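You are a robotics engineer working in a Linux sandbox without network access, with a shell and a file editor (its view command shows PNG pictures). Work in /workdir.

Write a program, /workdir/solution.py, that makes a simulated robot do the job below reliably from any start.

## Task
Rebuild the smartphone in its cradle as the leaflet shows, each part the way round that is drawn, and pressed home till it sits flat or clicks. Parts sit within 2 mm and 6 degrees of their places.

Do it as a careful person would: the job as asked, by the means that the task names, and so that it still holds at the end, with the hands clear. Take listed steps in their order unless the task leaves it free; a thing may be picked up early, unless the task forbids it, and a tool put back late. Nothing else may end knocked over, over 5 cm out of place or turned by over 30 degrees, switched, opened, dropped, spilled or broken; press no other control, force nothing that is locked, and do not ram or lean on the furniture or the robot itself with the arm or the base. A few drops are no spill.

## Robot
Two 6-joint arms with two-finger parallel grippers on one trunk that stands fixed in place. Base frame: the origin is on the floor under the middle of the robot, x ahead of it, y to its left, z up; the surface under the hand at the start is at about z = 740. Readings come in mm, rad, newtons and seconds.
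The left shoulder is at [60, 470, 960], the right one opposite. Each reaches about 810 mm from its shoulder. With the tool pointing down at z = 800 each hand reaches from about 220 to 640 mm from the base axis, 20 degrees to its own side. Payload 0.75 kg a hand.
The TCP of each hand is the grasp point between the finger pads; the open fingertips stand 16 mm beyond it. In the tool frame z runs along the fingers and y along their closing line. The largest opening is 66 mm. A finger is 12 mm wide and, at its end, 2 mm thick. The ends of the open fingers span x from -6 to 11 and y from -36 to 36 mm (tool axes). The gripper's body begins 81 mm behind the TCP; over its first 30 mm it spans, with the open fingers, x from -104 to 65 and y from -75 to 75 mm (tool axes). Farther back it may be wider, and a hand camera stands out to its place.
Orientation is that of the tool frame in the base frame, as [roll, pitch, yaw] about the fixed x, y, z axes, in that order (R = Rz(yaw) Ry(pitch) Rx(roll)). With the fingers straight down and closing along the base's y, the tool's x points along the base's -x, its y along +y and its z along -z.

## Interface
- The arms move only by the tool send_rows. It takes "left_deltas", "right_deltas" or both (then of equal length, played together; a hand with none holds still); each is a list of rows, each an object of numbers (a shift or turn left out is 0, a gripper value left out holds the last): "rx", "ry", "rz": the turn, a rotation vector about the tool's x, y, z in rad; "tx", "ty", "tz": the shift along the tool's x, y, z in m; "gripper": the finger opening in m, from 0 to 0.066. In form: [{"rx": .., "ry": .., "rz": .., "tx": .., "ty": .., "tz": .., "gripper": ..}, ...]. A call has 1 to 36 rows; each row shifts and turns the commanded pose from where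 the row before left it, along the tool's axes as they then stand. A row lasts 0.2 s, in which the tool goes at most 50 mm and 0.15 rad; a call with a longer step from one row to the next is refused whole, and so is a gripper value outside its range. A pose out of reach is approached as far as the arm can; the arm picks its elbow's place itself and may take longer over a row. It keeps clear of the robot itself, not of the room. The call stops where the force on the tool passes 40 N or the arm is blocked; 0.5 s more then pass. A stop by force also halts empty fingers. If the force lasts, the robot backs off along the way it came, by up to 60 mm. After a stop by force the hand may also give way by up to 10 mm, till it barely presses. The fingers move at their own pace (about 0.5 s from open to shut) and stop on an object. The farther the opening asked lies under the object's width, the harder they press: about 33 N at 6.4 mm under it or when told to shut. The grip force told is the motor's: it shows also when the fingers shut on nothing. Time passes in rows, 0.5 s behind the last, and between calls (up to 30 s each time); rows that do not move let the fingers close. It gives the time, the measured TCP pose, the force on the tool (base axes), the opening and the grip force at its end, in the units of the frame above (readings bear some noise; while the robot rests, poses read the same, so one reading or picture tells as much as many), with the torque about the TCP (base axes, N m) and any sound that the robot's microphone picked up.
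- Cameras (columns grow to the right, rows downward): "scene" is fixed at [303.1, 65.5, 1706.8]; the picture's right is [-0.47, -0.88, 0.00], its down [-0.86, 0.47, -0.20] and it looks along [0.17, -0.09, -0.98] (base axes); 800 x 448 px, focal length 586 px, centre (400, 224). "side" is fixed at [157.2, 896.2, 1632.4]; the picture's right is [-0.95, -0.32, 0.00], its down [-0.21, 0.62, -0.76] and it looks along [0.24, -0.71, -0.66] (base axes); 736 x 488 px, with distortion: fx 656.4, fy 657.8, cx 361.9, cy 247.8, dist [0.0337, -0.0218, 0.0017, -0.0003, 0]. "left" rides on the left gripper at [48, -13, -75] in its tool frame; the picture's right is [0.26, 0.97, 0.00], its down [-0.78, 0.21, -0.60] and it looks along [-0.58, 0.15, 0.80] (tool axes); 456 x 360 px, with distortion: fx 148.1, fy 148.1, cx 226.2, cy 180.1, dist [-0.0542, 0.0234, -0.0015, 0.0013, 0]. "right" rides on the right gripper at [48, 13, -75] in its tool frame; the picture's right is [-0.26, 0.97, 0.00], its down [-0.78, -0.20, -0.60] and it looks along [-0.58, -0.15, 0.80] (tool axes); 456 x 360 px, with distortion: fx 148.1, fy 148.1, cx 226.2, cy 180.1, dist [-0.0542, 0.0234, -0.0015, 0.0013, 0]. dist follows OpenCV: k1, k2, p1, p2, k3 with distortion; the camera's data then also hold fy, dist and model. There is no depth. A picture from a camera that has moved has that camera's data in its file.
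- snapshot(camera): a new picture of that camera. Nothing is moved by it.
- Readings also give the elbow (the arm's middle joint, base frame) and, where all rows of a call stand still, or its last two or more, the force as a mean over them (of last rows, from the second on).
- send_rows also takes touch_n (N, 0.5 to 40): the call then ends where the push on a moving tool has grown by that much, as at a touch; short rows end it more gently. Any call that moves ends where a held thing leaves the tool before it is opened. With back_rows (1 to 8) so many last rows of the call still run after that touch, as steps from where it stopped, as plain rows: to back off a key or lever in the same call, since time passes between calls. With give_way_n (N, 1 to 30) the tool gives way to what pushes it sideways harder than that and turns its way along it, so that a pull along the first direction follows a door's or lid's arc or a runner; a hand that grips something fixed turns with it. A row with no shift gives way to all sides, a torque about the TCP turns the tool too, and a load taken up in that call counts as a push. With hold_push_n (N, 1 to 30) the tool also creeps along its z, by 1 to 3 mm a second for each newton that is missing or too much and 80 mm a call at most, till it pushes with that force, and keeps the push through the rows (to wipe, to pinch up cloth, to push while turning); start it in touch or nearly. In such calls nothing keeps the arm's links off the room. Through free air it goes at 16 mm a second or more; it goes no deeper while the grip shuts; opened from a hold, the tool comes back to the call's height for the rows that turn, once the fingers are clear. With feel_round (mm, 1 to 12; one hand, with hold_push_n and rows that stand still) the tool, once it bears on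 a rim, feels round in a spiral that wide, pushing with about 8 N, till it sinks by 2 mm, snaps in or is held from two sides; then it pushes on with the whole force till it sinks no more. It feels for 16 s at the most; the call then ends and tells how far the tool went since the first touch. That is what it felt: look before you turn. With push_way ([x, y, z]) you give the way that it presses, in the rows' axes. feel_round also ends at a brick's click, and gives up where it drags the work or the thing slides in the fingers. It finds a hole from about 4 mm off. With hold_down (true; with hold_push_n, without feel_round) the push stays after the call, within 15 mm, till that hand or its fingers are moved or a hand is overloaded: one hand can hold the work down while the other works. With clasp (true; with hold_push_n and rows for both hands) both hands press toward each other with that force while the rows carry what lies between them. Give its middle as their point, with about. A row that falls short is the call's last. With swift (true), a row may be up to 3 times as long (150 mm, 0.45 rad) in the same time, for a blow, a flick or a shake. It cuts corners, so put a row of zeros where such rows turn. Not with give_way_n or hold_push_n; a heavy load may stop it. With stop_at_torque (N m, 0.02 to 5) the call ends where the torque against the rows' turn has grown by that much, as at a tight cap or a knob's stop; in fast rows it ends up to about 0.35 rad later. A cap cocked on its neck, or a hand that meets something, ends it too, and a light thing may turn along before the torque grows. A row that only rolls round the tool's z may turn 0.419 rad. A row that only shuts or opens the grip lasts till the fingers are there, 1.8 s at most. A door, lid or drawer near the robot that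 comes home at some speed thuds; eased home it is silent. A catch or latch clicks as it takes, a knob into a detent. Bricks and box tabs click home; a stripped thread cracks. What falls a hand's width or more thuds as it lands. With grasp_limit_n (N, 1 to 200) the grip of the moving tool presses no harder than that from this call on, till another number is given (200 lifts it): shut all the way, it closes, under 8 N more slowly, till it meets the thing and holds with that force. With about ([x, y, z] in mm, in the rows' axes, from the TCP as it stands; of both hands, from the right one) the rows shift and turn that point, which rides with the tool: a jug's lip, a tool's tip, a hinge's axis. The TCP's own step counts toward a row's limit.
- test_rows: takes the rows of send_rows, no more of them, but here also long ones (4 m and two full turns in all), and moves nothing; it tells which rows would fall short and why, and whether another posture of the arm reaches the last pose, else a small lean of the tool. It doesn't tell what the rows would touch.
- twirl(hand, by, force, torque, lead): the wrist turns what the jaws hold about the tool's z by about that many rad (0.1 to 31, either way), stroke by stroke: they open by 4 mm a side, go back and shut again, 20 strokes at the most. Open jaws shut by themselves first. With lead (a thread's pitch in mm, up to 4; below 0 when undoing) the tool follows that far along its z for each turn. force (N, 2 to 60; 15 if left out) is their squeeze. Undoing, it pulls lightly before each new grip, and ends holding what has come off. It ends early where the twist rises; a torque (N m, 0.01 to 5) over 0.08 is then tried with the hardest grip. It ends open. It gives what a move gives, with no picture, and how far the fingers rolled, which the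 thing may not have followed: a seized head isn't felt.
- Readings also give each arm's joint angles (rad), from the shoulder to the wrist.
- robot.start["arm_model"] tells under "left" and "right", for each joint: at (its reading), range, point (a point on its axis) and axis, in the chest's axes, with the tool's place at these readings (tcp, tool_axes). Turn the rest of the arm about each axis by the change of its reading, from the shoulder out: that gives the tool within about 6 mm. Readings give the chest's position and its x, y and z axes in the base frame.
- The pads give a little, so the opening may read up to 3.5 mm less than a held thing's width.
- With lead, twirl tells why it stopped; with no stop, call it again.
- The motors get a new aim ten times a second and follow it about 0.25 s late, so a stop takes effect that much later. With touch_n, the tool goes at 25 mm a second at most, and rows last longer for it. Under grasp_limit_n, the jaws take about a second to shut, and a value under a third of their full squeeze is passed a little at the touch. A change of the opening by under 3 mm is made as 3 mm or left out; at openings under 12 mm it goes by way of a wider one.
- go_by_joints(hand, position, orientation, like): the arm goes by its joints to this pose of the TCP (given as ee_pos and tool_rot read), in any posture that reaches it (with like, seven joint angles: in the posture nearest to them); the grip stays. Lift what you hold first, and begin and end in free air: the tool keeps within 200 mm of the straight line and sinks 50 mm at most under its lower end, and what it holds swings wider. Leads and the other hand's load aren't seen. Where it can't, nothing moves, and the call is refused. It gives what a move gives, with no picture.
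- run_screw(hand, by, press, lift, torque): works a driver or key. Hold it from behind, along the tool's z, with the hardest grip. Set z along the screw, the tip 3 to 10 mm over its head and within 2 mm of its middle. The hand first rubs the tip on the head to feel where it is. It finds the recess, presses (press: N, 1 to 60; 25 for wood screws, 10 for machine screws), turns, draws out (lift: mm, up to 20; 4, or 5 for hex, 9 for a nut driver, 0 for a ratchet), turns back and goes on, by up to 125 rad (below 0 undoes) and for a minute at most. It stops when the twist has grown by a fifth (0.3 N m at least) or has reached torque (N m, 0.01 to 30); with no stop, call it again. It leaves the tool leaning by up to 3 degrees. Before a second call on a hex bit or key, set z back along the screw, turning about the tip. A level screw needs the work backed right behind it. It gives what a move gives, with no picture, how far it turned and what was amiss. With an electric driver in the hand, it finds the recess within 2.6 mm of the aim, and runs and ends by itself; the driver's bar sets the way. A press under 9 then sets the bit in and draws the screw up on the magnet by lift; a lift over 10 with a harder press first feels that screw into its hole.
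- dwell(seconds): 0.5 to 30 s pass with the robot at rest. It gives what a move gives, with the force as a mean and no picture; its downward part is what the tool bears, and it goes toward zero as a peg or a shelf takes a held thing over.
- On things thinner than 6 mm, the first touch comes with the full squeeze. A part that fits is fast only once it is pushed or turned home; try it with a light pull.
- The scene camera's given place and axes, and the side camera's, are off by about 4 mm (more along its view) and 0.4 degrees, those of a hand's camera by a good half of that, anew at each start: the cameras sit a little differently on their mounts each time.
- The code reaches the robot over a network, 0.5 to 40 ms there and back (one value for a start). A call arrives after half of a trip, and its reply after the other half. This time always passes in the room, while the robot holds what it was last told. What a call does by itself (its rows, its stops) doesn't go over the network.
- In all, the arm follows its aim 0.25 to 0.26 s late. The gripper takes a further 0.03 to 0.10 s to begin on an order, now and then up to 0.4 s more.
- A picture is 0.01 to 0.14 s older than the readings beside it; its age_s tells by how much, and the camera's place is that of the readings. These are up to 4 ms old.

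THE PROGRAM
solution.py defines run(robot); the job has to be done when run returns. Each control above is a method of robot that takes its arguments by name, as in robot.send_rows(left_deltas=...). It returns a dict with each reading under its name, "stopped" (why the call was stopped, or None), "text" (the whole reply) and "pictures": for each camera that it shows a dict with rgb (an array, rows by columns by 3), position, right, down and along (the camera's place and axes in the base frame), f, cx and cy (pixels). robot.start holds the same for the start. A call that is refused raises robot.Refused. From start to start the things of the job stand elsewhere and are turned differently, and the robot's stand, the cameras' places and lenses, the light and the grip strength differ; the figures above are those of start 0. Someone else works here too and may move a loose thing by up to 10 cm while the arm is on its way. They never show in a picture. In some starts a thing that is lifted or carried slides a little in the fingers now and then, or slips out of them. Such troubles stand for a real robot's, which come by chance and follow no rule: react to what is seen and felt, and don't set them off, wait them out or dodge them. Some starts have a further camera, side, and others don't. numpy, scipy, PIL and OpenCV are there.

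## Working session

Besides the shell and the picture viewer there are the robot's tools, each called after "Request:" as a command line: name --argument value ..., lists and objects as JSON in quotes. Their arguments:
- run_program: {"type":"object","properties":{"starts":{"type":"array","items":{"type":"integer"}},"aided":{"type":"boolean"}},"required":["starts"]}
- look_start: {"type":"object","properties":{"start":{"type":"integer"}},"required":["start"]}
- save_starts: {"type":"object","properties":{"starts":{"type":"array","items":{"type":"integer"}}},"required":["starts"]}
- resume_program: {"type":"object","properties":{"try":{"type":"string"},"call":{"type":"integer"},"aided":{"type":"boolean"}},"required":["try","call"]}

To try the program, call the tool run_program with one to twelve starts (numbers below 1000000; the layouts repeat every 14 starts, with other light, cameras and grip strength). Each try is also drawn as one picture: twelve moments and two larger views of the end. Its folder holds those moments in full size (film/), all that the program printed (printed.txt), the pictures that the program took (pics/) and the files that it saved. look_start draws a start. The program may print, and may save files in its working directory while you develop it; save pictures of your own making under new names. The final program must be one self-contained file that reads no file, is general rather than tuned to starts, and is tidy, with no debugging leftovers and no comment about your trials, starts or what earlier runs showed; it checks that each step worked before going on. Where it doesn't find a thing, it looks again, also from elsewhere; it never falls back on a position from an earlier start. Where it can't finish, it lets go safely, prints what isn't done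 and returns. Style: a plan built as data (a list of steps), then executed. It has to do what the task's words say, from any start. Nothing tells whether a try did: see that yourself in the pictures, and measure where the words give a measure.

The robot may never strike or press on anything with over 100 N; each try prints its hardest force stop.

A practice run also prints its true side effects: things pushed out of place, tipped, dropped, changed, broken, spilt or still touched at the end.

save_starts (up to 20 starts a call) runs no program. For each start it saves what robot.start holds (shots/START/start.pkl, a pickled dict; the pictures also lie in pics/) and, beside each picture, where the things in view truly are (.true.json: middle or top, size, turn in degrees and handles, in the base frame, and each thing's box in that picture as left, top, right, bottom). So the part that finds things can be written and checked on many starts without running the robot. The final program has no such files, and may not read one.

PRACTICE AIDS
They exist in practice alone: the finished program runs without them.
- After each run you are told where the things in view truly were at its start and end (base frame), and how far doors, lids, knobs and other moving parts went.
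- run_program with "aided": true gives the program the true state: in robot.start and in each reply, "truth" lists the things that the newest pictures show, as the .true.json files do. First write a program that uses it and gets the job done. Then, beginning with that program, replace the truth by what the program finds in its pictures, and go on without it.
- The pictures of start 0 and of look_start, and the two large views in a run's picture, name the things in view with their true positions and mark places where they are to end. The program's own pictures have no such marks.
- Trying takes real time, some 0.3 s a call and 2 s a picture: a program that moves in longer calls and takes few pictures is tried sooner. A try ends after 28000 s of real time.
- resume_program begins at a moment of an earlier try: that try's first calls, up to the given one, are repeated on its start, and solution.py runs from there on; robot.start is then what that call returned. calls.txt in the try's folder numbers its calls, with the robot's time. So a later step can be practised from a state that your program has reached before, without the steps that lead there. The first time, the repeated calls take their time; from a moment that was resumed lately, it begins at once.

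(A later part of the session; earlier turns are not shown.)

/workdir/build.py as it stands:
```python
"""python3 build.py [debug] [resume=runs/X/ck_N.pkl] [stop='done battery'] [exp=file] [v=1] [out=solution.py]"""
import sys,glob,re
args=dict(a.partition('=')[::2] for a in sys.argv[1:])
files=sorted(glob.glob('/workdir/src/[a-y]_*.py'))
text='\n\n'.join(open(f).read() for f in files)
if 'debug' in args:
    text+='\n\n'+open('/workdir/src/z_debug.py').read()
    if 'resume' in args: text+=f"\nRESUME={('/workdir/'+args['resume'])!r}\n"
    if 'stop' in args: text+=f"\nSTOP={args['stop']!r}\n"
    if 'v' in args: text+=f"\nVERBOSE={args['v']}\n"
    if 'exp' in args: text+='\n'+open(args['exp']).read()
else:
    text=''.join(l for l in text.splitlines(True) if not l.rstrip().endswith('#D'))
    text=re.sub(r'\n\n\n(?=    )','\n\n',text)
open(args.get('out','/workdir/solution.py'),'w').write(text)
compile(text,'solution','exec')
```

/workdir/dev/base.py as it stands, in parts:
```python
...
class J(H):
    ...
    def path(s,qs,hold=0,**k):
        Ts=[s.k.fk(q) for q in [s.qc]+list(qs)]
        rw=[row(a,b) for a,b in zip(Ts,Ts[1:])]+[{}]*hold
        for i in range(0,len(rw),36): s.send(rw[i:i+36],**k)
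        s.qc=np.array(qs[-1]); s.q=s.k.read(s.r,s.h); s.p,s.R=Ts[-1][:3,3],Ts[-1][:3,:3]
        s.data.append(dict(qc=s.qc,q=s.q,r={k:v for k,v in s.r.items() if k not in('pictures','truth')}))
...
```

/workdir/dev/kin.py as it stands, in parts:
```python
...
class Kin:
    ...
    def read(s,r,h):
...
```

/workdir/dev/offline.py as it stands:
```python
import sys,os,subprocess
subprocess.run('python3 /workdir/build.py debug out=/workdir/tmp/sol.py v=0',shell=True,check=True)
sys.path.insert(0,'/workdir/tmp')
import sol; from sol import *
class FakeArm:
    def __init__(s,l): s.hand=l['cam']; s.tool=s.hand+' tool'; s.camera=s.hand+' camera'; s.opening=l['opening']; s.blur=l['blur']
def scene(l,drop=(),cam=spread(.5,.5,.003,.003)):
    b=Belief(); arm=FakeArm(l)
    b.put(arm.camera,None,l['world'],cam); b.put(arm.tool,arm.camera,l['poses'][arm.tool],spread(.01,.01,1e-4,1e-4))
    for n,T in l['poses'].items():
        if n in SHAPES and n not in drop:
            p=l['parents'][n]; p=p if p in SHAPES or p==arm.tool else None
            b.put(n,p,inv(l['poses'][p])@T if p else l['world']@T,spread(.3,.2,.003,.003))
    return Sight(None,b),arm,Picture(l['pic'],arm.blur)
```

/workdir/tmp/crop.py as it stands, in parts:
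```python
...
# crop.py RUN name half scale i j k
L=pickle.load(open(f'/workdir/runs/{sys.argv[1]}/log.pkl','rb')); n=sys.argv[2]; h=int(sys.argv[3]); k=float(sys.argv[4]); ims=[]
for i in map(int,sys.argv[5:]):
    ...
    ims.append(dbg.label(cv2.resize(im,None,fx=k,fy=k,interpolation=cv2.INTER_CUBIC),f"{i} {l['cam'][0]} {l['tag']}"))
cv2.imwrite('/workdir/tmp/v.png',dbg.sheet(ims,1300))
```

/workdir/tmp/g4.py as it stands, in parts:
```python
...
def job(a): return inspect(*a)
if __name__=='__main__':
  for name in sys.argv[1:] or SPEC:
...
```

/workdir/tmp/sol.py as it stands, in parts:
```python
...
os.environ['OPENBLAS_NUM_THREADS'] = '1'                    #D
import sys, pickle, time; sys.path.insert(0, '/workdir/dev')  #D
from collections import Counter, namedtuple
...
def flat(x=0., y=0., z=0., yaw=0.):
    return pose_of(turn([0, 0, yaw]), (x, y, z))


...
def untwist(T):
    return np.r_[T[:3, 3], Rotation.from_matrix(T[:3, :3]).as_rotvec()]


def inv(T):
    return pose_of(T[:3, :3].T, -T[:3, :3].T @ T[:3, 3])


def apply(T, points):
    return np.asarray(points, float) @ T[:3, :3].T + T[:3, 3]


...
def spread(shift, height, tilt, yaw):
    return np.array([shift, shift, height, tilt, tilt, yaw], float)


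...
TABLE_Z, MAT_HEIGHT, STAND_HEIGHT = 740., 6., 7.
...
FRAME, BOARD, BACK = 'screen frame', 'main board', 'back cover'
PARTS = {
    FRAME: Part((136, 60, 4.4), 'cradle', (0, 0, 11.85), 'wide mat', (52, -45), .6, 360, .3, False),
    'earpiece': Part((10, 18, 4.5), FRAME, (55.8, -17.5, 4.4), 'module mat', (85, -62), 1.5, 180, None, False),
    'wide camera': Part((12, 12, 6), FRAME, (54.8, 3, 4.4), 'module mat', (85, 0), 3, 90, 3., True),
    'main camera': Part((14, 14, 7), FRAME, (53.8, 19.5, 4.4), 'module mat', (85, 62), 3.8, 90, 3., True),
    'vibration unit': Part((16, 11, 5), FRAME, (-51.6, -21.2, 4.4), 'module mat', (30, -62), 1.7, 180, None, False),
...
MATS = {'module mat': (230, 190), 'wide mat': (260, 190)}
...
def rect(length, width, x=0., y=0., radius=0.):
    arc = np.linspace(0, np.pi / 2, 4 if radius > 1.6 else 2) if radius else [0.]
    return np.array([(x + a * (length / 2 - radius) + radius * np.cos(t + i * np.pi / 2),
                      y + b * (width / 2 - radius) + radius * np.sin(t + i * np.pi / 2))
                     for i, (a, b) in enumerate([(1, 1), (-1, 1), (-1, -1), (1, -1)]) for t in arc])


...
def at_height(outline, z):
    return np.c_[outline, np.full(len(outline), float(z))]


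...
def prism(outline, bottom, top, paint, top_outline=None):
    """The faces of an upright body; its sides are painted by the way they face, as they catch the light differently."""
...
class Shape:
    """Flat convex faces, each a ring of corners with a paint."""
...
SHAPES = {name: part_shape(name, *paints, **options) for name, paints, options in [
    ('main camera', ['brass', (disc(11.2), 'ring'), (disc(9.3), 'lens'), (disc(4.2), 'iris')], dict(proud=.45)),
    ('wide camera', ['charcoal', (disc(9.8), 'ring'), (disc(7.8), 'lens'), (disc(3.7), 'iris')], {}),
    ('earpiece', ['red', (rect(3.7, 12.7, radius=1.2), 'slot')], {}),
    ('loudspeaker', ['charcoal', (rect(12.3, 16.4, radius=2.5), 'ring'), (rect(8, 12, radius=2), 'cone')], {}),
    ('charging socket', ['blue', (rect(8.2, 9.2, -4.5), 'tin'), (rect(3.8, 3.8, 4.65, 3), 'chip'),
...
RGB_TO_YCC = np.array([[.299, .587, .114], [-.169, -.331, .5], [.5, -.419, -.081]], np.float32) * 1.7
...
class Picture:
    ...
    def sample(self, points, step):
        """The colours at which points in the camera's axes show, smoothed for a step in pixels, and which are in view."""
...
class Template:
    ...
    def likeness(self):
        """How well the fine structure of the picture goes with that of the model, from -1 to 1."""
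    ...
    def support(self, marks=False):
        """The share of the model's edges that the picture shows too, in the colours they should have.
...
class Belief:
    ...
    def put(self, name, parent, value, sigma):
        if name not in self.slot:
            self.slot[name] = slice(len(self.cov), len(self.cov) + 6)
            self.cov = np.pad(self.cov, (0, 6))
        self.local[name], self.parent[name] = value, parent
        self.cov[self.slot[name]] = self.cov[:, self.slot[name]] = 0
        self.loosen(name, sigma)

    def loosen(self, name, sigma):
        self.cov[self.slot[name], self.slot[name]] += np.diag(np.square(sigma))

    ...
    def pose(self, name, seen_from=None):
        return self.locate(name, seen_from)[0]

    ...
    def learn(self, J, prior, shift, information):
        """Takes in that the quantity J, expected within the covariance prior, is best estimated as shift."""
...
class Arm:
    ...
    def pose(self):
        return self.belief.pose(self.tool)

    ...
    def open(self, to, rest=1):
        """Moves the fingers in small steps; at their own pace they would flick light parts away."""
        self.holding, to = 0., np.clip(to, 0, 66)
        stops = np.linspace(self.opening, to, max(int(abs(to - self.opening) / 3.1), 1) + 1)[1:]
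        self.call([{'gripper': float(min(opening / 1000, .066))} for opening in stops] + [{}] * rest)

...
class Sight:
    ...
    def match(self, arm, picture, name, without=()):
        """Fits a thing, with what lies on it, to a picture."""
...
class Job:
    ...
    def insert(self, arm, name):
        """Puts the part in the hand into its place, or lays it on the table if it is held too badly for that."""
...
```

```bash
cd /workdir && cat > tmp/m1.py <<'E'
import sys; sys.path.insert(0,'/workdir/dev')
from offline import *
import dbg
def overlay(l,sight,arm,pic,names,k=2.8):
    im=cv2.resize(np.ascontiguousarray(l['pic']['rgb'][...,::-1]),None,fx=k,fy=k,interpolation=cv2.INTER_CUBIC)
    K=np.array([[pic.focal[0],0,pic.centre[0]],[0,pic.focal[1],pic.centre[1]],[0,0,1.]])
    for n in names:
        sh=SHAPES[n]; P=apply(sight.belief.pose(n,arm.camera),sh.corners)
        for i,j in enumerate(sh.next):
            pts=P[i]+(P[j]-P[i])*np.linspace(0,1,max(int(np.linalg.norm(P[j]-P[i])/4),2))[:,None]
            pts=pts[(pts[:,2]>10)&(np.hypot(pts[:,0],pts[:,1])<2.2*pts[:,2])]
            if len(pts):
                uv=cv2.projectPoints(pts,np.zeros(3),np.zeros(3),K,np.array(pic.distortion,float))[0][:,0]
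                for u,v in (uv+.5)*k-.5: cv2.circle(im,(int(u*16),int(v*16)),12,(0,0,255),-1,cv2.LINE_AA,4)
    return im
if __name__=='__main__':
    L=pickle.load(open(f'/workdir/runs/{sys.argv[1]}/log.pkl','rb')); l=L[int(sys.argv[2])]
    sight,arm,pic=scene(l,cam=spread(3,3,.02,.02))
    sight.belief.put('battery','wide mat',sight.belief.local['battery'],spread(.01,.01,1e-4,1e-4))
    for n in sys.argv[3:]:
        for _ in range(2):
            sight.belief.loosen(arm.camera,spread(2,2,.02,.02))
            t,f=sight.match(arm,pic,n); sight.belief.learn(*f); print(n,'%.2f'%t.likeness(),f[2]*(1,1,1,1e3,1e3,1e3), np.sqrt(np.diag(np.linalg.inv(f[3]+1e-9*np.eye(6))))*(1,1,1,1e3,1e3,1e3))
    print('cam',untwist(sight.belief.pose(arm.camera)),'logged',untwist(l['world']), 'mat',untwist(sight.belief.pose('wide mat')))
    cv2.imwrite('/workdir/tmp/v.png',overlay(l,sight,arm,pic,['wide mat','battery','cradle',BACK]))
E
python3 tmp/m1.py 074_start79 130 battery
```

```text
battery 0.95 [-0.26 -1.28  3.79 25.12 -9.66  3.69] [0.02 0.03 0.08 5.32 5.23 1.25]
battery 0.95 [ 0.03  0.1   0.08  2.29 -1.03  0.1 ] [0.02 0.03 0.08 5.33 5.24 1.24]
cam [396.55 334.03 858.51   2.28  -1.79   0.02] logged [395.18 329.99 862.73   2.31  -1.8    0.  ] mat [479.47 273.96 745.61  -0.    -0.     0.03]
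```

View /workdir/tmp/v.png

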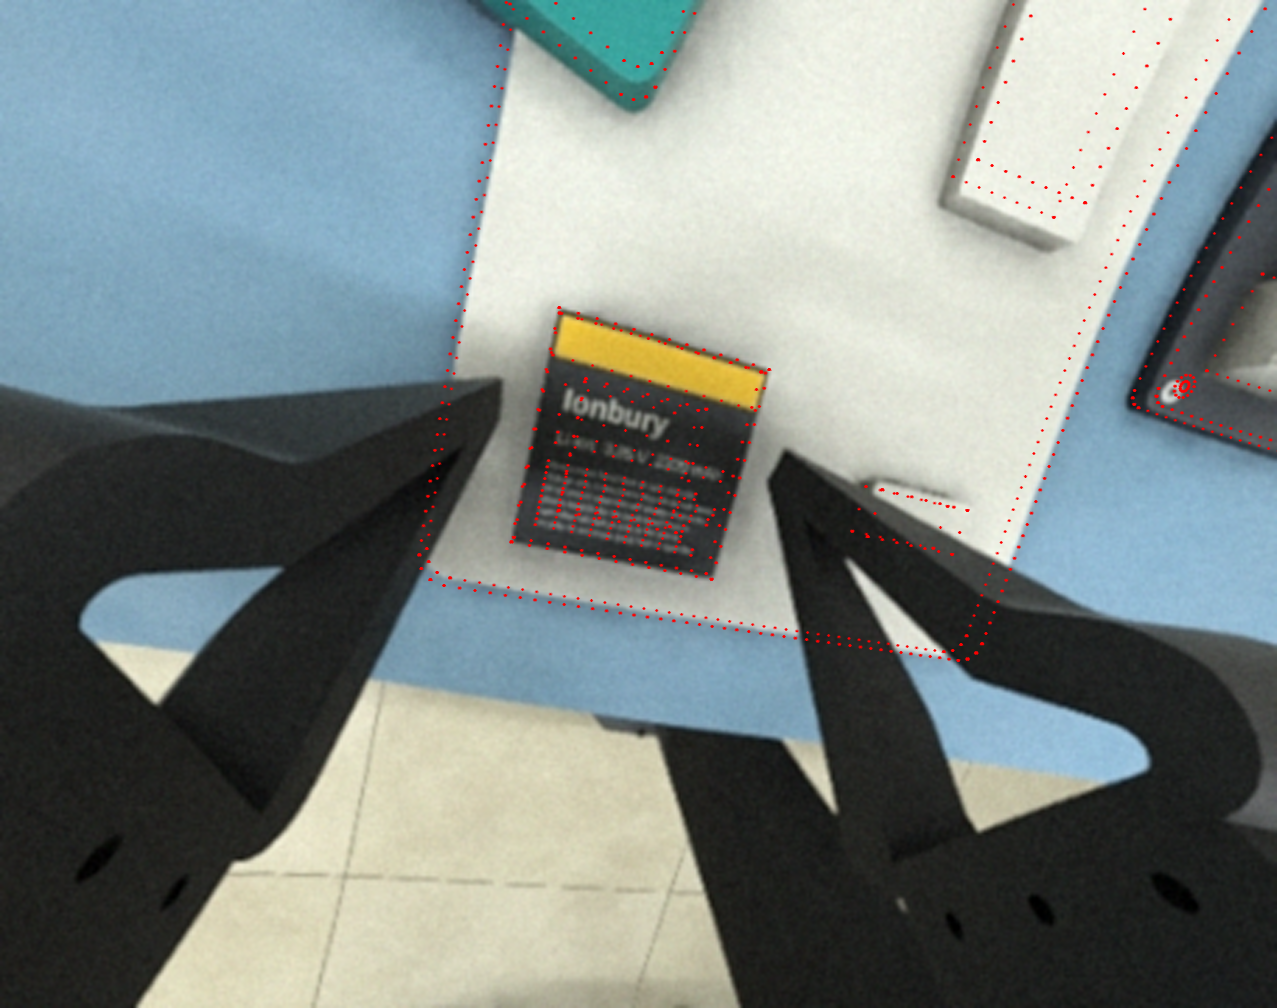

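```bash
cd /workdir && sed -i "s/^    sight.belief.put('battery','wide mat',sight.belief.local\['battery'\],spread(.01,.01,1e-4,1e-4))/    sight.belief.put('battery','wide mat',flat(-85,45,7),spread(.01,.01,1e-4,1e-4))/" tmp/m1.py && python3 tmp/m1.py 074_start79 130 "wide mat" battery "wide mat"; python3 tmp/m1.py 074_start79 128 "wide mat" "wide mat"
```

```text
wide mat 0.86 [ 1.22 -2.19  0.06 26.66 28.98 -1.7 ] [0.05 0.07 0.08 0.88 1.26 0.86]
wide mat 0.84 [-0.03  0.11  0.05 -0.99  2.1   0.64] [0.05 0.07 0.1  1.25 1.46 0.88]
battery 0.95 [ -0.05  -0.06   0.49   2.05 -34.64  -7.22] [0.02 0.03 0.08 5.27 5.19 1.24]
battery 0.95 [ 0.02 -0.01  0.05 -0.07 -6.4   0.26] [0.02 0.03 0.08 5.32 5.24 1.25]
wide mat 0.89 [-0.18 -0.06 -2.19  8.72 16.89 -1.1 ] [0.04 0.06 0.08 0.88 1.05 0.75]
wide mat 0.85 [ 0.22  0.65 -1.47 -9.88 21.69  7.54] [0.05 0.07 0.1  1.26 1.47 0.88]
cam [390.6  334.81 858.71   2.31  -1.8    0.06] logged [395.18 329.99 862.73   2.31  -1.8    0.  ] mat [479.51 273.95 745.61  -0.    -0.     0.03]
wide mat 0.86 [  0.35   1.38  -1.76 -17.2   27.51  13.  ] [0.06 0.08 0.14 1.67 1.89 1.02]
wide mat 0.85 [ 0.04 -0.03  0.02 -0.4   1.01 -0.27] [0.06 0.09 0.14 1.61 1.9  1.03]
wide mat 0.86 [ 0.01  0.02  0.05  0.52 -0.77  0.04] [0.06 0.08 0.14 1.55 1.85 1.02]
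wide mat 0.86 [ 0.   -0.   -0.    0.06 -0.02  0.  ] [0.06 0.08 0.14 1.56 1.85 1.02]
cam [392.12 326.62 883.62   2.32  -1.83   0.02] logged [395.4  329.26 883.21   2.31  -1.79   0.01] mat [479.5  273.96 745.78  -0.     0.     0.03]
```

View /workdir/tmp/v.png

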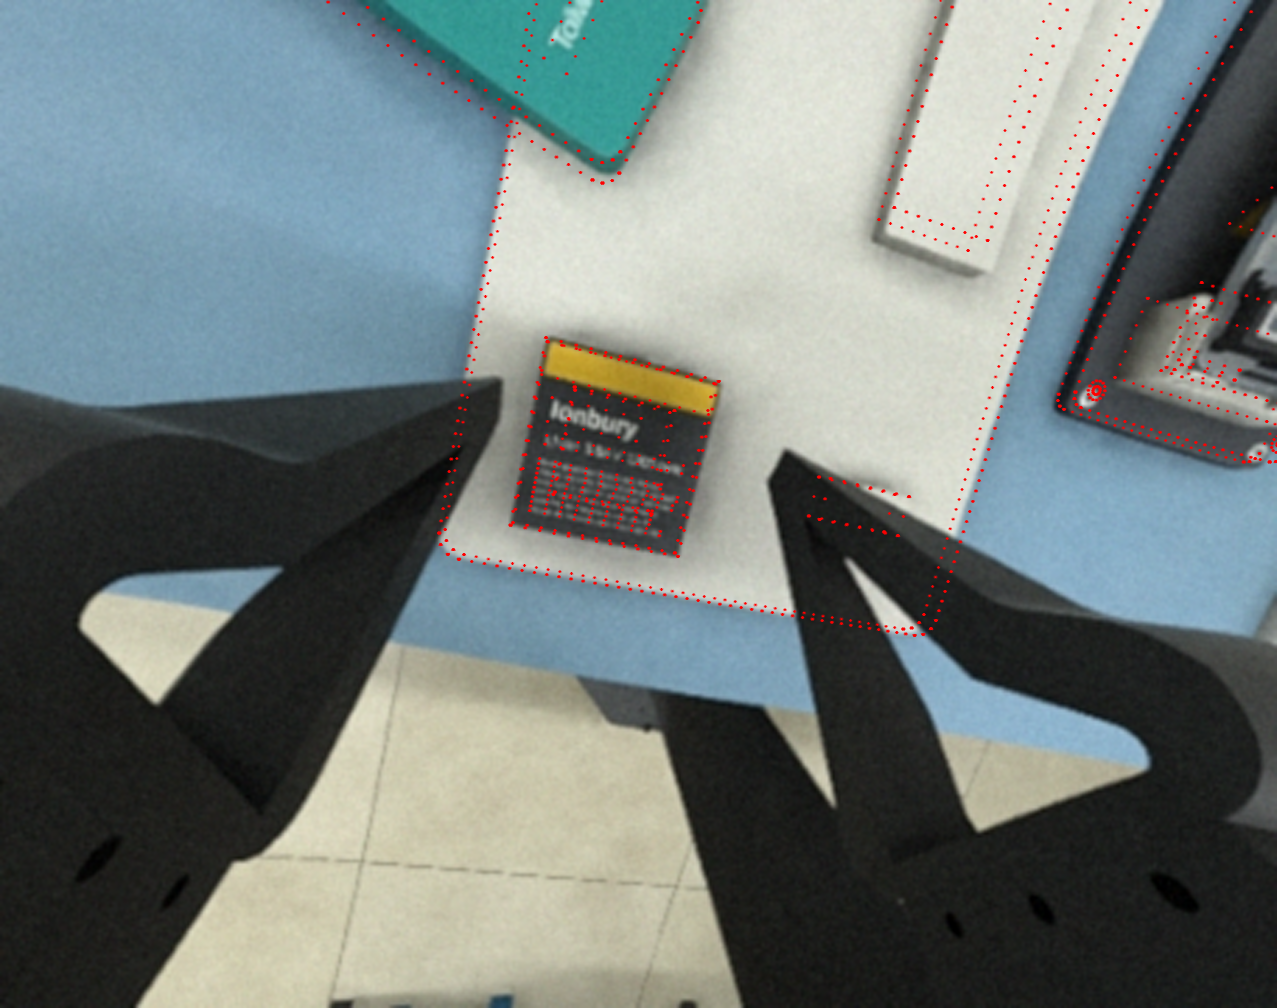

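```bash
cd /workdir && cat > tmp/m2.py <<'E'
import sys; sys.path.insert(0,'/workdir/tmp')
from m1 import *
L=pickle.load(open(f'/workdir/runs/{sys.argv[1]}/log.pkl','rb')); l=L[int(sys.argv[2])]
sight,arm,pic=scene(l,cam=spread(3,3,.02,.02))
sight.belief.put('battery','wide mat',flat(-85,45,7),spread(.01,.01,1e-4,1e-4))
for n,w in (('wide mat',('battery',)),)*3+(('battery',()),):
    if w: sight.belief.loosen(arm.camera,spread(5,5,.05,.05))
    else: sight.belief.loosen('battery',spread(4,4,.05,.05))
    t,f=sight.match(arm,pic,n,w); sight.belief.learn(*f); print(n,'%.2f'%t.likeness(),f[2]*(1,1,1,1e3,1e3,1e3), np.sqrt(np.diag(np.linalg.inv(f[3]+1e-9*np.eye(6))))*(1,1,1,1e3,1e3,1e3))
print('cam',untwist(sight.belief.pose(arm.camera)),'logged',untwist(l['world']), 'bat',untwist(sight.belief.local['battery'])*(1,1,1,1e3,1e3,1e3))
print({k:v for k,v in l['pic'].items() if k!='rgb'})
cv2.imwrite('/workdir/tmp/v.png',overlay(l,sight,arm,pic,['wide mat','battery','cradle',BACK]))
E
python3 tmp/m2.py 074_start79 128; ls shots | tr '\n' ' '
```

```text
wide mat 0.63 [ -2.96   1.73  -8.56 -94.49  70.28 -71.74] [0.41 0.31 0.69 6.74 9.68 3.36]
wide mat 0.78 [ -2.79   1.     3.65  17.12 -37.68  36.47] [0.11 0.09 0.13 1.83 2.72 1.68]
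wide mat 0.77 [-0.31  0.46  0.42 -1.56 -3.39  2.08] [0.15 0.12 0.18 2.46 3.85 2.25]
battery 0.95 [  3.86  -5.81   7.39  64.56 -32.67  31.62] [ 0.03  0.05  0.14 10.97  9.51  1.77]
cam [395.67 313.39 890.48   2.4   -1.8   -0.03] logged [395.4  329.26 883.21   2.31  -1.79   0.01] bat [-81.13  39.22  14.34  64.07 -32.7   31.41]
{'position': array([394.8, 321. , 888.6]), 'right': array([ 0.22, -0.97,  0.11]), 'down': array([-0.97, -0.2 ,  0.15]), 'along': array([-0.13, -0.14, -0.98]), 'f': 148.1, 'cx': 226.2, 'cy': 180.1, 'fy': 148.1, 'dist': array([-0.05,  0.02, -0.  ,  0.  ,  0.  ]), 'model': 'radial', 'age_s': 0.013}
0 1 10 11 12 13 14 15 16 17 18 19 2 3 4 5 6 7 8 9 
```

View /workdir/tmp/v.png

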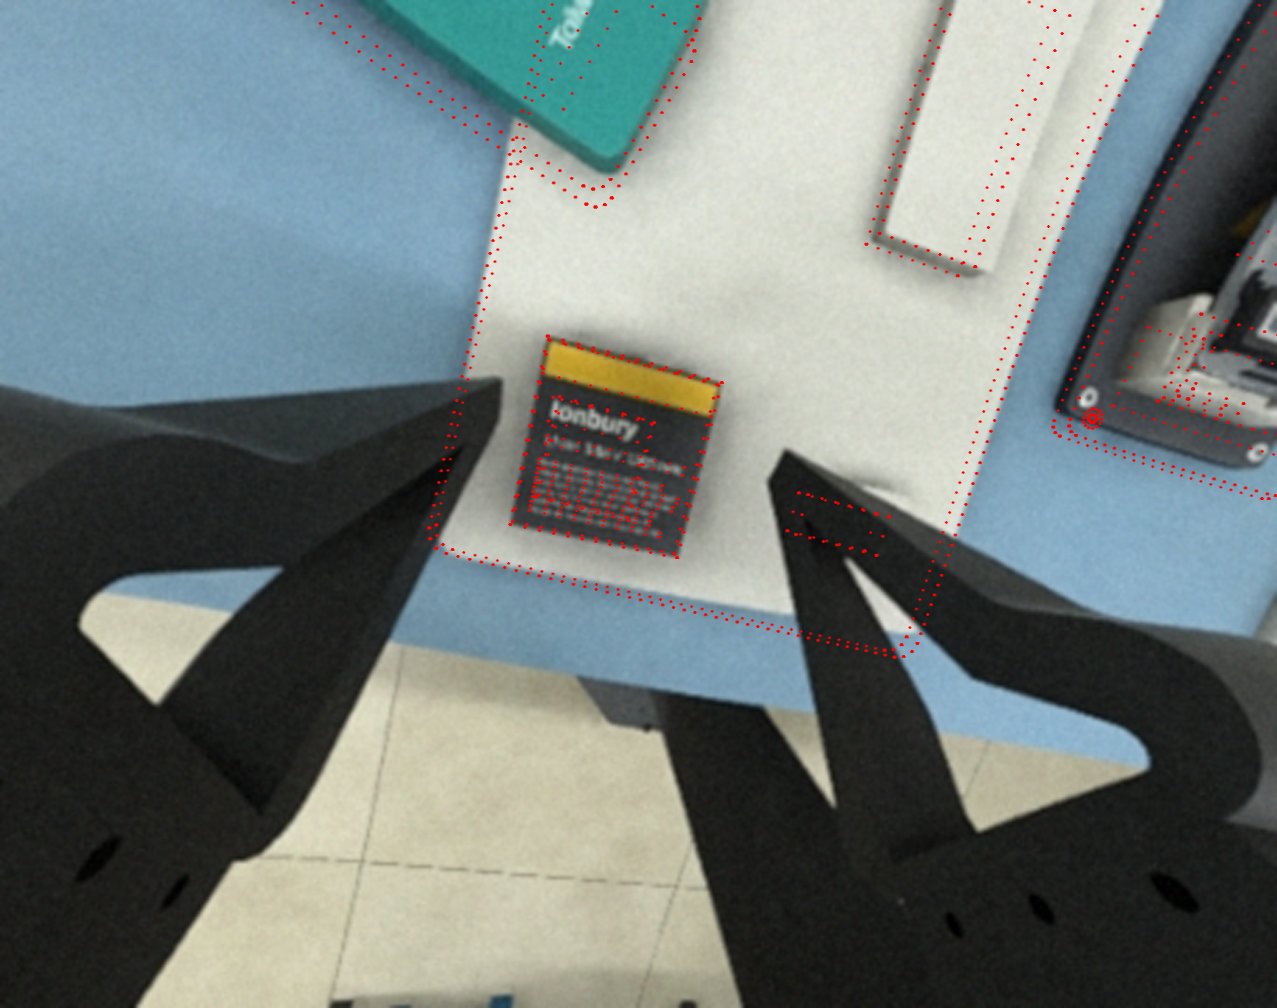

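```bash
cd /workdir && cat > tmp/m3.py <<'E'
import sys; sys.path.insert(0,'/workdir/tmp')
from m1 import *
ims=[]
for a in sys.argv[1:]:
    r,i=a.split(':')
    L=pickle.load(open(f'/workdir/runs/{r}/log.pkl','rb')); l=L[int(i)]
    sight,arm,pic=scene(l,cam=spread(3,3,.02,.02))
    print('cam',untwist(l['world']), 'bat',untwist(sight.belief.local['battery'])*(1,1,1,1e3,1e3,1e3),'mat',untwist(sight.belief.pose('wide mat'))*(1,1,1,1e3,1e3,1e3))
    ims.append(overlay(l,sight,arm,pic,['wide mat','battery','cradle',BACK])[:720,300:])
cv2.imwrite('/workdir/tmp/v.png',np.vstack(ims))
E
n=$(grep -n "LEG battery" runs/074_start75/trace.txt | head -1 | cut -d: -f1); sed -n "$n,$((n+6))p" runs/074_start75/trace.txt | grep picture;  python3 tmp/m3.py 074_start79:128 074_start79:129
```

```text
  picture 112 t=723.4
  picture 113 t=723.4
cam [395.4  329.26 883.21   2.31  -1.79   0.01] bat [-85.  45.   7.   0.   0.   0.] mat [479.48 273.94 745.78  -0.88  -0.06  29.43]
cam [397.33 323.81 886.86   2.32  -1.82  -0.02] bat [-85.  45.   7.   0.   0.   0.] mat [479.46 273.98 745.6   -2.75  -1.    29.42]
```

View /workdir/tmp/v.png

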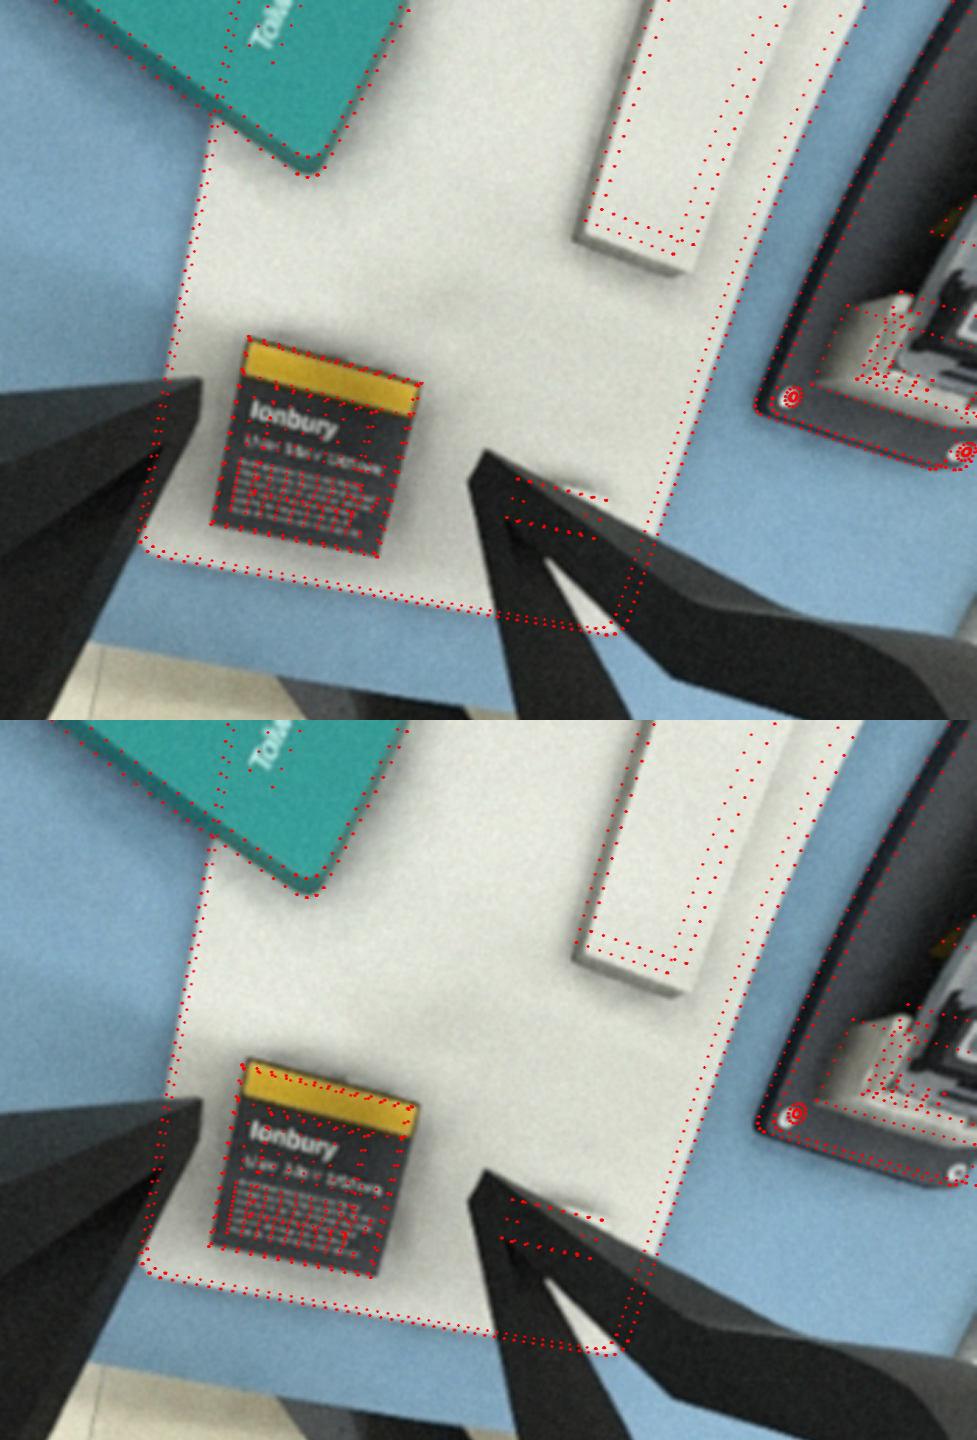

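```bash
cd /workdir && cat > tmp/m4.py <<'E'
import sys,glob; sys.path.insert(0,'/workdir/tmp')
from m1 import *
mat=sys.argv[1]; z=float(sys.argv[2]); k=4
a,b=MATS[mat]; xs=np.arange(-a/2-8,a/2+8,1/k); ys=np.arange(-b/2-8,b/2+8,1/k)
X,Y=np.meshgrid(xs,ys[::-1]); P=np.c_[X.ravel(),Y.ravel(),np.full(X.size,z)]
acc=np.zeros((X.size,3)); wt=np.zeros(X.size)
B=np.linalg.inv(RGB_TO_YCC).T
for f in sorted(glob.glob('runs/074_start*/log.pkl'))[::2]:
    L=pickle.load(open(f,'rb'))
    for l in L[60::3]:
        if mat not in l['poses']: continue
        T=l['poses'][mat]; eye=inv(T)[:3,3]
        if abs(eye[0])>190 or abs(eye[1])>170: continue
        pic=Picture(l['pic']); Q=apply(T,P)
        cols=[];ins=[]
        for c in range(0,len(Q),200000):
            u,v=pic.sample(Q[c:c+200000],1); cols.append(u); ins.append(v)
        c=np.vstack(cols)@B; w=np.hstack(ins)*1.
        # leave out parts still on stands, fingers (dark) 
        w*=c.min(1)>70
        for n,p in l['parents'].items():
            if p==mat and n in PARTS:
                s=PARTS[n]; w*=~((abs(P[:,0]-s.stand[0])<s.size[0]/2+10)&(abs(P[:,1]-s.stand[1])<s.size[1]/2+10))
        w*=(100/np.linalg.norm(Q,axis=1))**4
        if w.sum()==0: continue
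        c=c/np.median(c[w>0].mean(1))*170
        acc+=c*w[:,None]; wt+=w
im=np.clip((acc/(wt[:,None]+1e-9)-170)*2.5+150,0,255).astype(np.uint8).reshape(*X.shape,3)[...,::-1].copy()
for n,s in PARTS.items():
    if s.mat==mat:
        for f,col in ((.6,(0,0,255)),(1,(255,0,0))):
            r=rect(f*s.size[0],f*s.size[1],*s.stand); cv2.polylines(im,[np.int32(np.c_[(r[:,0]-xs[0])*k,(ys[-1]-r[:,1])*k])],True,col,1)
cv2.imwrite('tmp/v_'+mat[0]+'.png',im)
E
python3 tmp/m4.py "wide mat" 7 & sleep 8; python3 tmp/m4.py "module mat" 7; wait; python3 -c "
import json;d=json.load(open('/workdir/shots/0/pics/000_scene.true.json'));
for t in (d if isinstance(d,list) else d['things']): print(t)" | cut -c1-200 | head -30
```

```text
{'name': 'screen frame', 'centre': [553.0, 212.0, 756.0], 'size': [60.0, 136.0, 7.0], 'yaw': -92.0, 'tilt': 0, 'foot_top_z': [753.0, 760.0], 'box': [216, 203, 280, 291]}
{'name': 'earpiece', 'centre': [559.0, -226.0, 755.0], 'size': [18.0, 10.0, 5.0], 'yaw': -86.0, 'tilt': 0, 'foot_top_z': [753.0, 758.0], 'box': [474, 118, 486, 129]}
{'name': 'loudspeaker', 'centre': [496.0, -106.0, 756.0], 'size': [22.0, 18.0, 5.0], 'yaw': -86.0, 'tilt': 0, 'foot_top_z': [753.0, 758.0], 'box': [428, 180, 444, 195]}
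{'name': 'vibration unit', 'centre': [504.0, -230.0, 756.0], 'size': [11.0, 16.0, 5.0], 'yaw': -86.0, 'tilt': 0, 'foot_top_z': [753.0, 758.0], 'box': [493, 144, 503, 155]}
{'name': 'main board', 'centre': [416.0, 217.0, 755.0], 'size': [53.0, 24.0, 4.0], 'yaw': -92.0, 'tilt': 0, 'foot_top_z': [753.0, 757.0], 'box': [264, 309, 300, 338]}
{'name': 'flat battery pack', 'centre': [420.0, 307.0, 756.0], 'size': [53.0, 56.0, 5.0], 'yaw': -92.0, 'tilt': 0, 'foot_top_z': [753.0, 758.0], 'box': [206, 325, 252, 373]}
{'name': 'main camera', 'centre': [551.0, -103.0, 756.0], 'size': [14.0, 14.0, 7.0], 'yaw': -86.0, 'tilt': 0, 'foot_top_z': [753.0, 760.0], 'box': [413, 155, 424, 166]}
{'name': 'wide camera', 'centre': [555.0, -164.0, 756.0], 'size': [12.0, 12.0, 6.0], 'yaw': -86.0, 'tilt': 0, 'foot_top_z': [753.0, 759.0], 'box': [444, 137, 454, 147]}
{'name': 'charging socket block', 'centre': [500.0, -168.0, 756.0], 'size': [14.0, 18.0, 5.0], 'yaw': -86.0, 'tilt': 0, 'foot_top_z': [753.0, 758.0], 'box': [461, 162, 473, 175]}
{'name': 'chip shield', 'centre': [443.0, -137.0, 754.0], 'size': [24.0, 18.0, 3.0], 'yaw': -86.0, 'tilt': 0, 'foot_top_z': [753.0, 756.0], 'box': [459, 198, 476, 215]}
{'name': 'card reader', 'centre': [447.0, -207.0, 754.0], 'size': [17.0, 14.0, 3.0], 'yaw': -86.0, 'tilt': 0, 'foot_top_z': [753.0, 756.0], 'box': [496, 179, 509, 191]}
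{'name': 'board cover', 'centre': [385.0, -131.0, 754.0], 'size': [55.0, 24.0, 2.0], 'yaw': -86.0, 'tilt': 0, 'foot_top_z': [753.0, 754.0], 'box': [464, 224, 499, 253]}
{'name': 'speaker cover', 'centre': [391.0, -220.0, 754.0], 'size': [55.0, 18.0, 2.0], 'yaw': -86.0, 'tilt': 0, 'foot_top_z': [753.0, 754.0], 'box': [510, 198, 543, 223]}
{'name': 'back cover', 'centre': [400.0, 62.0, 744.0], 'size': [60.0, 136.0, 9.0], 'yaw': 5.0, 'tilt': 0, 'foot_top_z': [740.0, 749.0], 'box': [329, 250, 407, 305]}
{'name': 'module mat', 'centre': [470.0, -170.0, 746.0], 'size': [190.0, 230.0, 13.0], 'yaw': -86.0, 'tilt': 0, 'foot_top_z': [740.0, 753.0], 'box': [394, 104, 560, 271]}
{'name': 'wide plug', 'centre': [354.0, -458.0, 744.0], 'size': [17.0, 9.0, 39.0], 'yaw': -90.0, 'tilt': 90, 'foot_top_z': [740.0, 749.0]}
```

View /workdir/tmp/v_w.png

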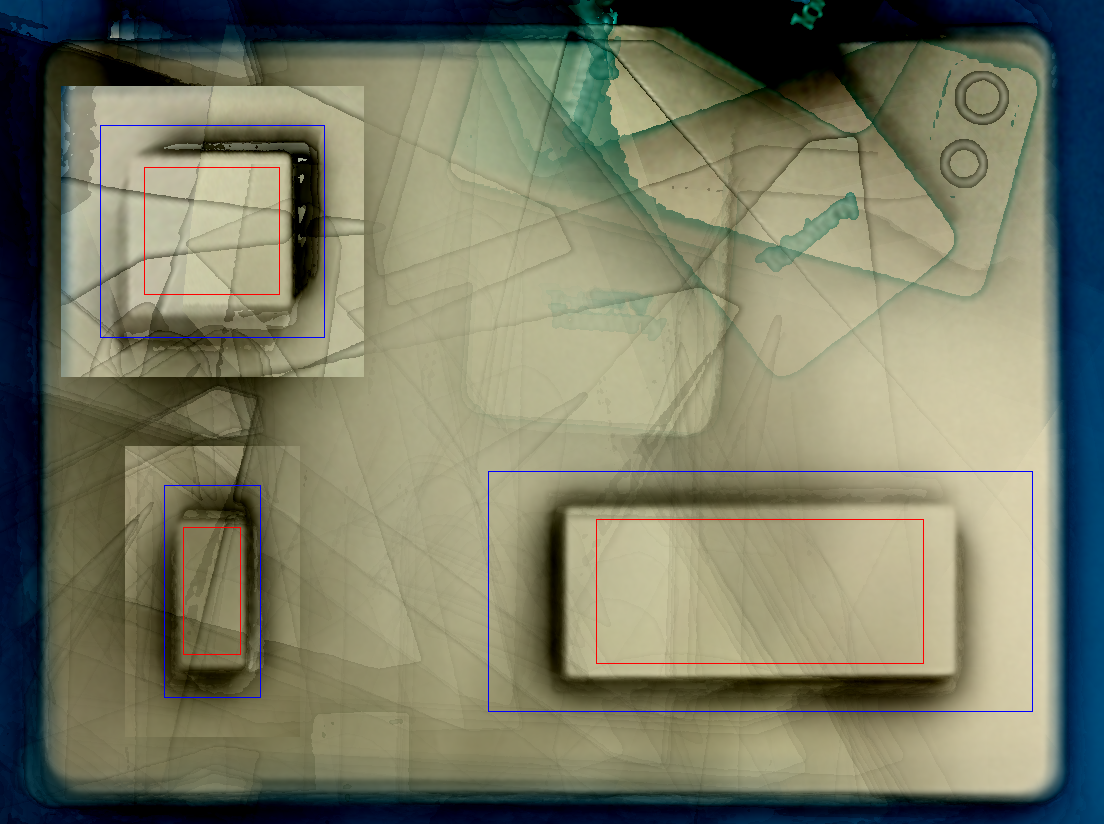

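View /workdir/tmp/v_m.png

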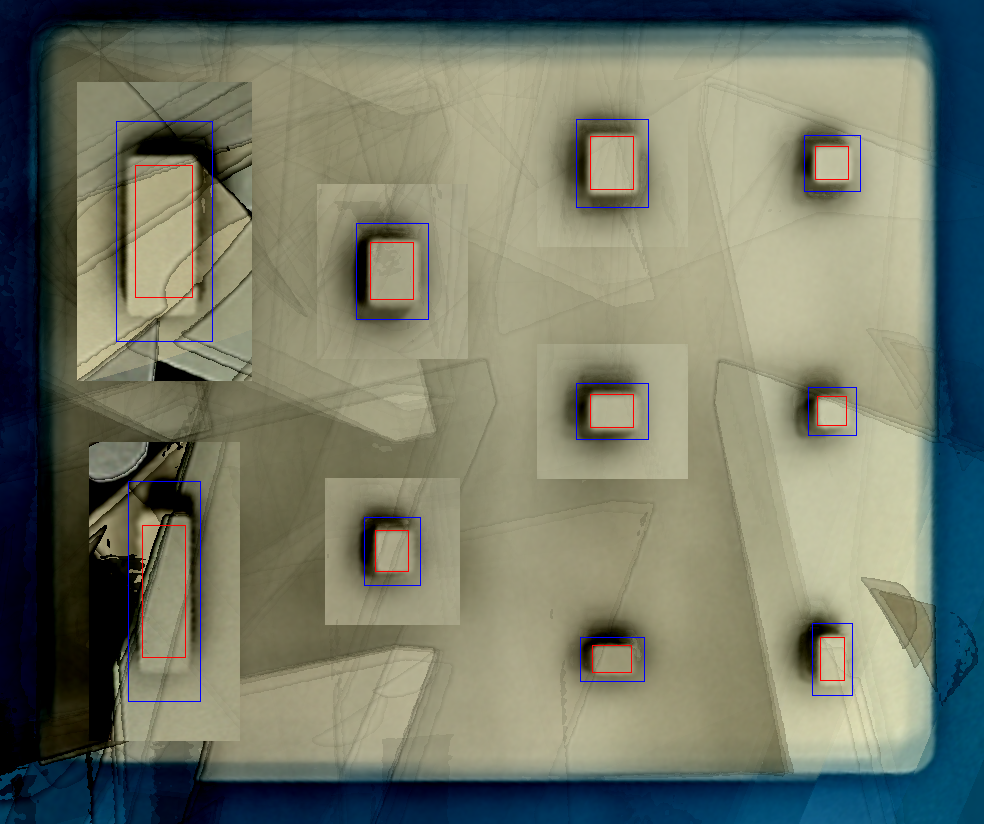

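```bash
cd /workdir && cat > tmp/m5.py <<'E'
import sys,glob,re; sys.path.insert(0,'/workdir/dev')
from offline import *
def shape(mat,f,top,paint='stand'):
    stands=[rect(f*p.size[0],f*p.size[1],*p.stand) for p in PARTS.values() if p.mat==mat]
    faces=prism(rect(*MATS[mat],radius=7.5),-MAT_HEIGHT,0,'mat')
    for o in stands: faces+=[(at_height(o,STAND_HEIGHT),top)]+prism(o,0,STAND_HEIGHT,paint)[1:]
    return Shape(faces)
V={'old':(.6,'stand'),'72':(.72,'stand'),'72mat':(.72,'mat'),'72?':(.72,'?'),'72matmat':(.72,'mat','mat')}
R={}
for f in sorted(glob.glob('runs/074_start*/log.pkl'))[int(sys.argv[1])::4]:
    L=pickle.load(open(f,'rb')); T=open(f.replace('log.pkl','trace.txt')).read()
    for m in re.finditer(r'picture (\d+) t=.*\n   see . (wide mat|module mat).*\n   ends ([a-z ]+) \[',T):
        l=L[int(m[1])]; mat,n=m[2],m[3]
        if l['parents'][n]!=mat: continue
        for v,a in V.items():
            SHAPES[mat]=shape(mat,*a)
            sight,arm,pic=scene(l,cam=spread(1,1,.007,.007)); b=sight.belief
            t,fi=sight.match(arm,pic,mat,[n]); b.learn(*fi); lk=t.likeness(),t.support()
            b.loosen(n,spread(1,2,.01,.02))
            t,fi=sight.match(arm,pic,n)
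            R.setdefault((mat,n=='battery',v),[]).append((*lk,t.likeness(),t.support(),*fi[2][:3]))
for k in sorted(R):
    r=np.array(R[k]); print(k,len(r),'mat like/sup',r[:,:2].mean(0),'part',r[:,2:4].mean(0),'shift mean',r[:,4:].mean(0),'rms',np.sqrt((r[:,4:]**2).mean(0)))
E
python3 tmp/m5.py 0 > tmp/o0.txt & sleep 6; python3 tmp/m5.py 3 > tmp/o1.txt; wait; cat tmp/o0.txt; echo; cat tmp/o1.txt
```

```text
('module mat', False, '72') 28 mat like/sup [0.89 0.68] part [0.95 0.78] shift mean [-0.    0.06 -0.03] rms [0.13 0.17 1.03]
('module mat', False, '72?') 28 mat like/sup [0.9  0.78] part [0.95 0.78] shift mean [-0.02  0.02 -0.05] rms [0.16 0.21 1.05]
('module mat', False, '72mat') 28 mat like/sup [0.9  0.77] part [0.95 0.78] shift mean [ 0.    0.06 -0.  ] rms [0.13 0.17 1.05]
('module mat', False, '72matmat') 28 mat like/sup [0.9  0.77] part [0.95 0.78] shift mean [0.   0.05 0.01] rms [0.14 0.17 1.05]
('module mat', False, 'old') 28 mat like/sup [0.87 0.67] part [0.95 0.78] shift mean [0.21 0.03 0.3 ] rms [0.27 0.39 1.3 ]
('wide mat', False, '72') 6 mat like/sup [0.89 0.75] part [0.92 0.7 ] shift mean [ 0.3  -0.16  0.48] rms [0.38 0.19 0.62]
('wide mat', False, '72?') 6 mat like/sup [0.9  0.81] part [0.92 0.7 ] shift mean [ 0.22 -0.2   0.4 ] rms [0.36 0.24 0.5 ]
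('wide mat', False, '72mat') 6 mat like/sup [0.9 0.8] part [0.92 0.7 ] shift mean [ 0.29 -0.18  0.51] rms [0.37 0.2  0.65]
('wide mat', False, '72matmat') 6 mat like/sup [0.9 0.8] part [0.92 0.7 ] shift mean [ 0.28 -0.17  0.53] rms [0.37 0.2  0.66]
('wide mat', False, 'old') 6 mat like/sup [0.9  0.76] part [0.92 0.7 ] shift mean [ 0.24 -0.19  0.4 ] rms [0.36 0.23 0.48]
('wide mat', True, '72') 3 mat like/sup [0.83 0.61] part [0.94 0.79] shift mean [ 0.23 -0.22  1.7 ] rms [0.24 0.48 1.86]
('wide mat', True, '72?') 3 mat like/sup [0.92 0.8 ] part [0.94 0.79] shift mean [ 1.06 -1.29  3.98] rms [1.09 1.3  3.99]
('wide mat', True, '72mat') 3 mat like/sup [0.9  0.82] part [0.94 0.8 ] shift mean [0.18 0.09 1.47] rms [0.18 0.12 1.48]
('wide mat', True, '72matmat') 3 mat like/sup [0.9  0.82] part [0.94 0.8 ] shift mean [0.24 0.09 1.56] rms [0.27 0.12 1.59]
('wide mat', True, 'old') 3 mat like/sup [0.81 0.59] part [0.94 0.79] shift mean [ 0.84 -2.56  3.25] rms [1.16 2.76 3.89]

('module mat', False, '72') 30 mat like/sup [0.89 0.69] part [0.95 0.78] shift mean [ 0.01  0.03 -0.01] rms [0.1  0.12 0.85]
('module mat', False, '72?') 30 mat like/sup [0.9  0.79] part [0.95 0.78] shift mean [-0.01  0.02 -0.  ] rms [0.13 0.13 0.85]
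('module mat', False, '72mat') 30 mat like/sup [0.9  0.78] part [0.95 0.78] shift mean [0.03 0.03 0.04] rms [0.11 0.12 0.86]
('module mat', False, '72matmat') 30 mat like/sup [0.9  0.78] part [0.95 0.78] shift mean [0.02 0.03 0.04] rms [0.11 0.12 0.86]
('module mat', False, 'old') 30 mat like/sup [0.88 0.68] part [0.95 0.78] shift mean [0.19 0.01 0.3 ] rms [0.27 0.38 1.08]
('wide mat', False, '72') 6 mat like/sup [0.9  0.75] part [0.92 0.71] shift mean [ 0.16 -0.13  0.49] rms [0.28 0.19 0.52]
('wide mat', False, '72?') 6 mat like/sup [0.91 0.81] part [0.92 0.71] shift mean [ 0.08 -0.19  0.4 ] rms [0.29 0.27 0.42]
('wide mat', False, '72mat') 6 mat like/sup [0.9  0.81] part [0.92 0.71] shift mean [ 0.15 -0.13  0.51] rms [0.28 0.19 0.55]
('wide mat', False, '72matmat') 6 mat like/sup [0.91 0.81] part [0.92 0.71] shift mean [ 0.15 -0.12  0.53] rms [0.28 0.18 0.56]
('wide mat', False, 'old') 6 mat like/sup [0.9  0.76] part [0.92 0.71] shift mean [ 0.09 -0.18  0.4 ] rms [0.28 0.26 0.42]
('wide mat', True, '72') 3 mat like/sup [0.88 0.65] part [0.94 0.79] shift mean [0.39 0.15 1.54] rms [0.68 0.16 1.73]
('wide mat', True, '72?') 3 mat like/sup [0.93 0.8 ] part [0.94 0.79] shift mean [ 0.71 -0.76  3.01] rms [0.9  1.06 3.38]
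('wide mat', True, '72mat') 3 mat like/sup [0.9  0.81] part [0.94 0.79] shift mean [0.31 0.18 1.56] rms [0.63 0.18 1.7 ]
('wide mat', True, '72matmat') 3 mat like/sup [0.9  0.82] part [0.94 0.79] shift mean [0.33 0.18 1.61] rms [0.63 0.18 1.75]
('wide mat', True, 'old') 3 mat like/sup [0.84 0.59] part [0.94 0.79] shift mean [ 1.04 -1.08  3.5 ] rms [1.37 1.43 4.08]
```

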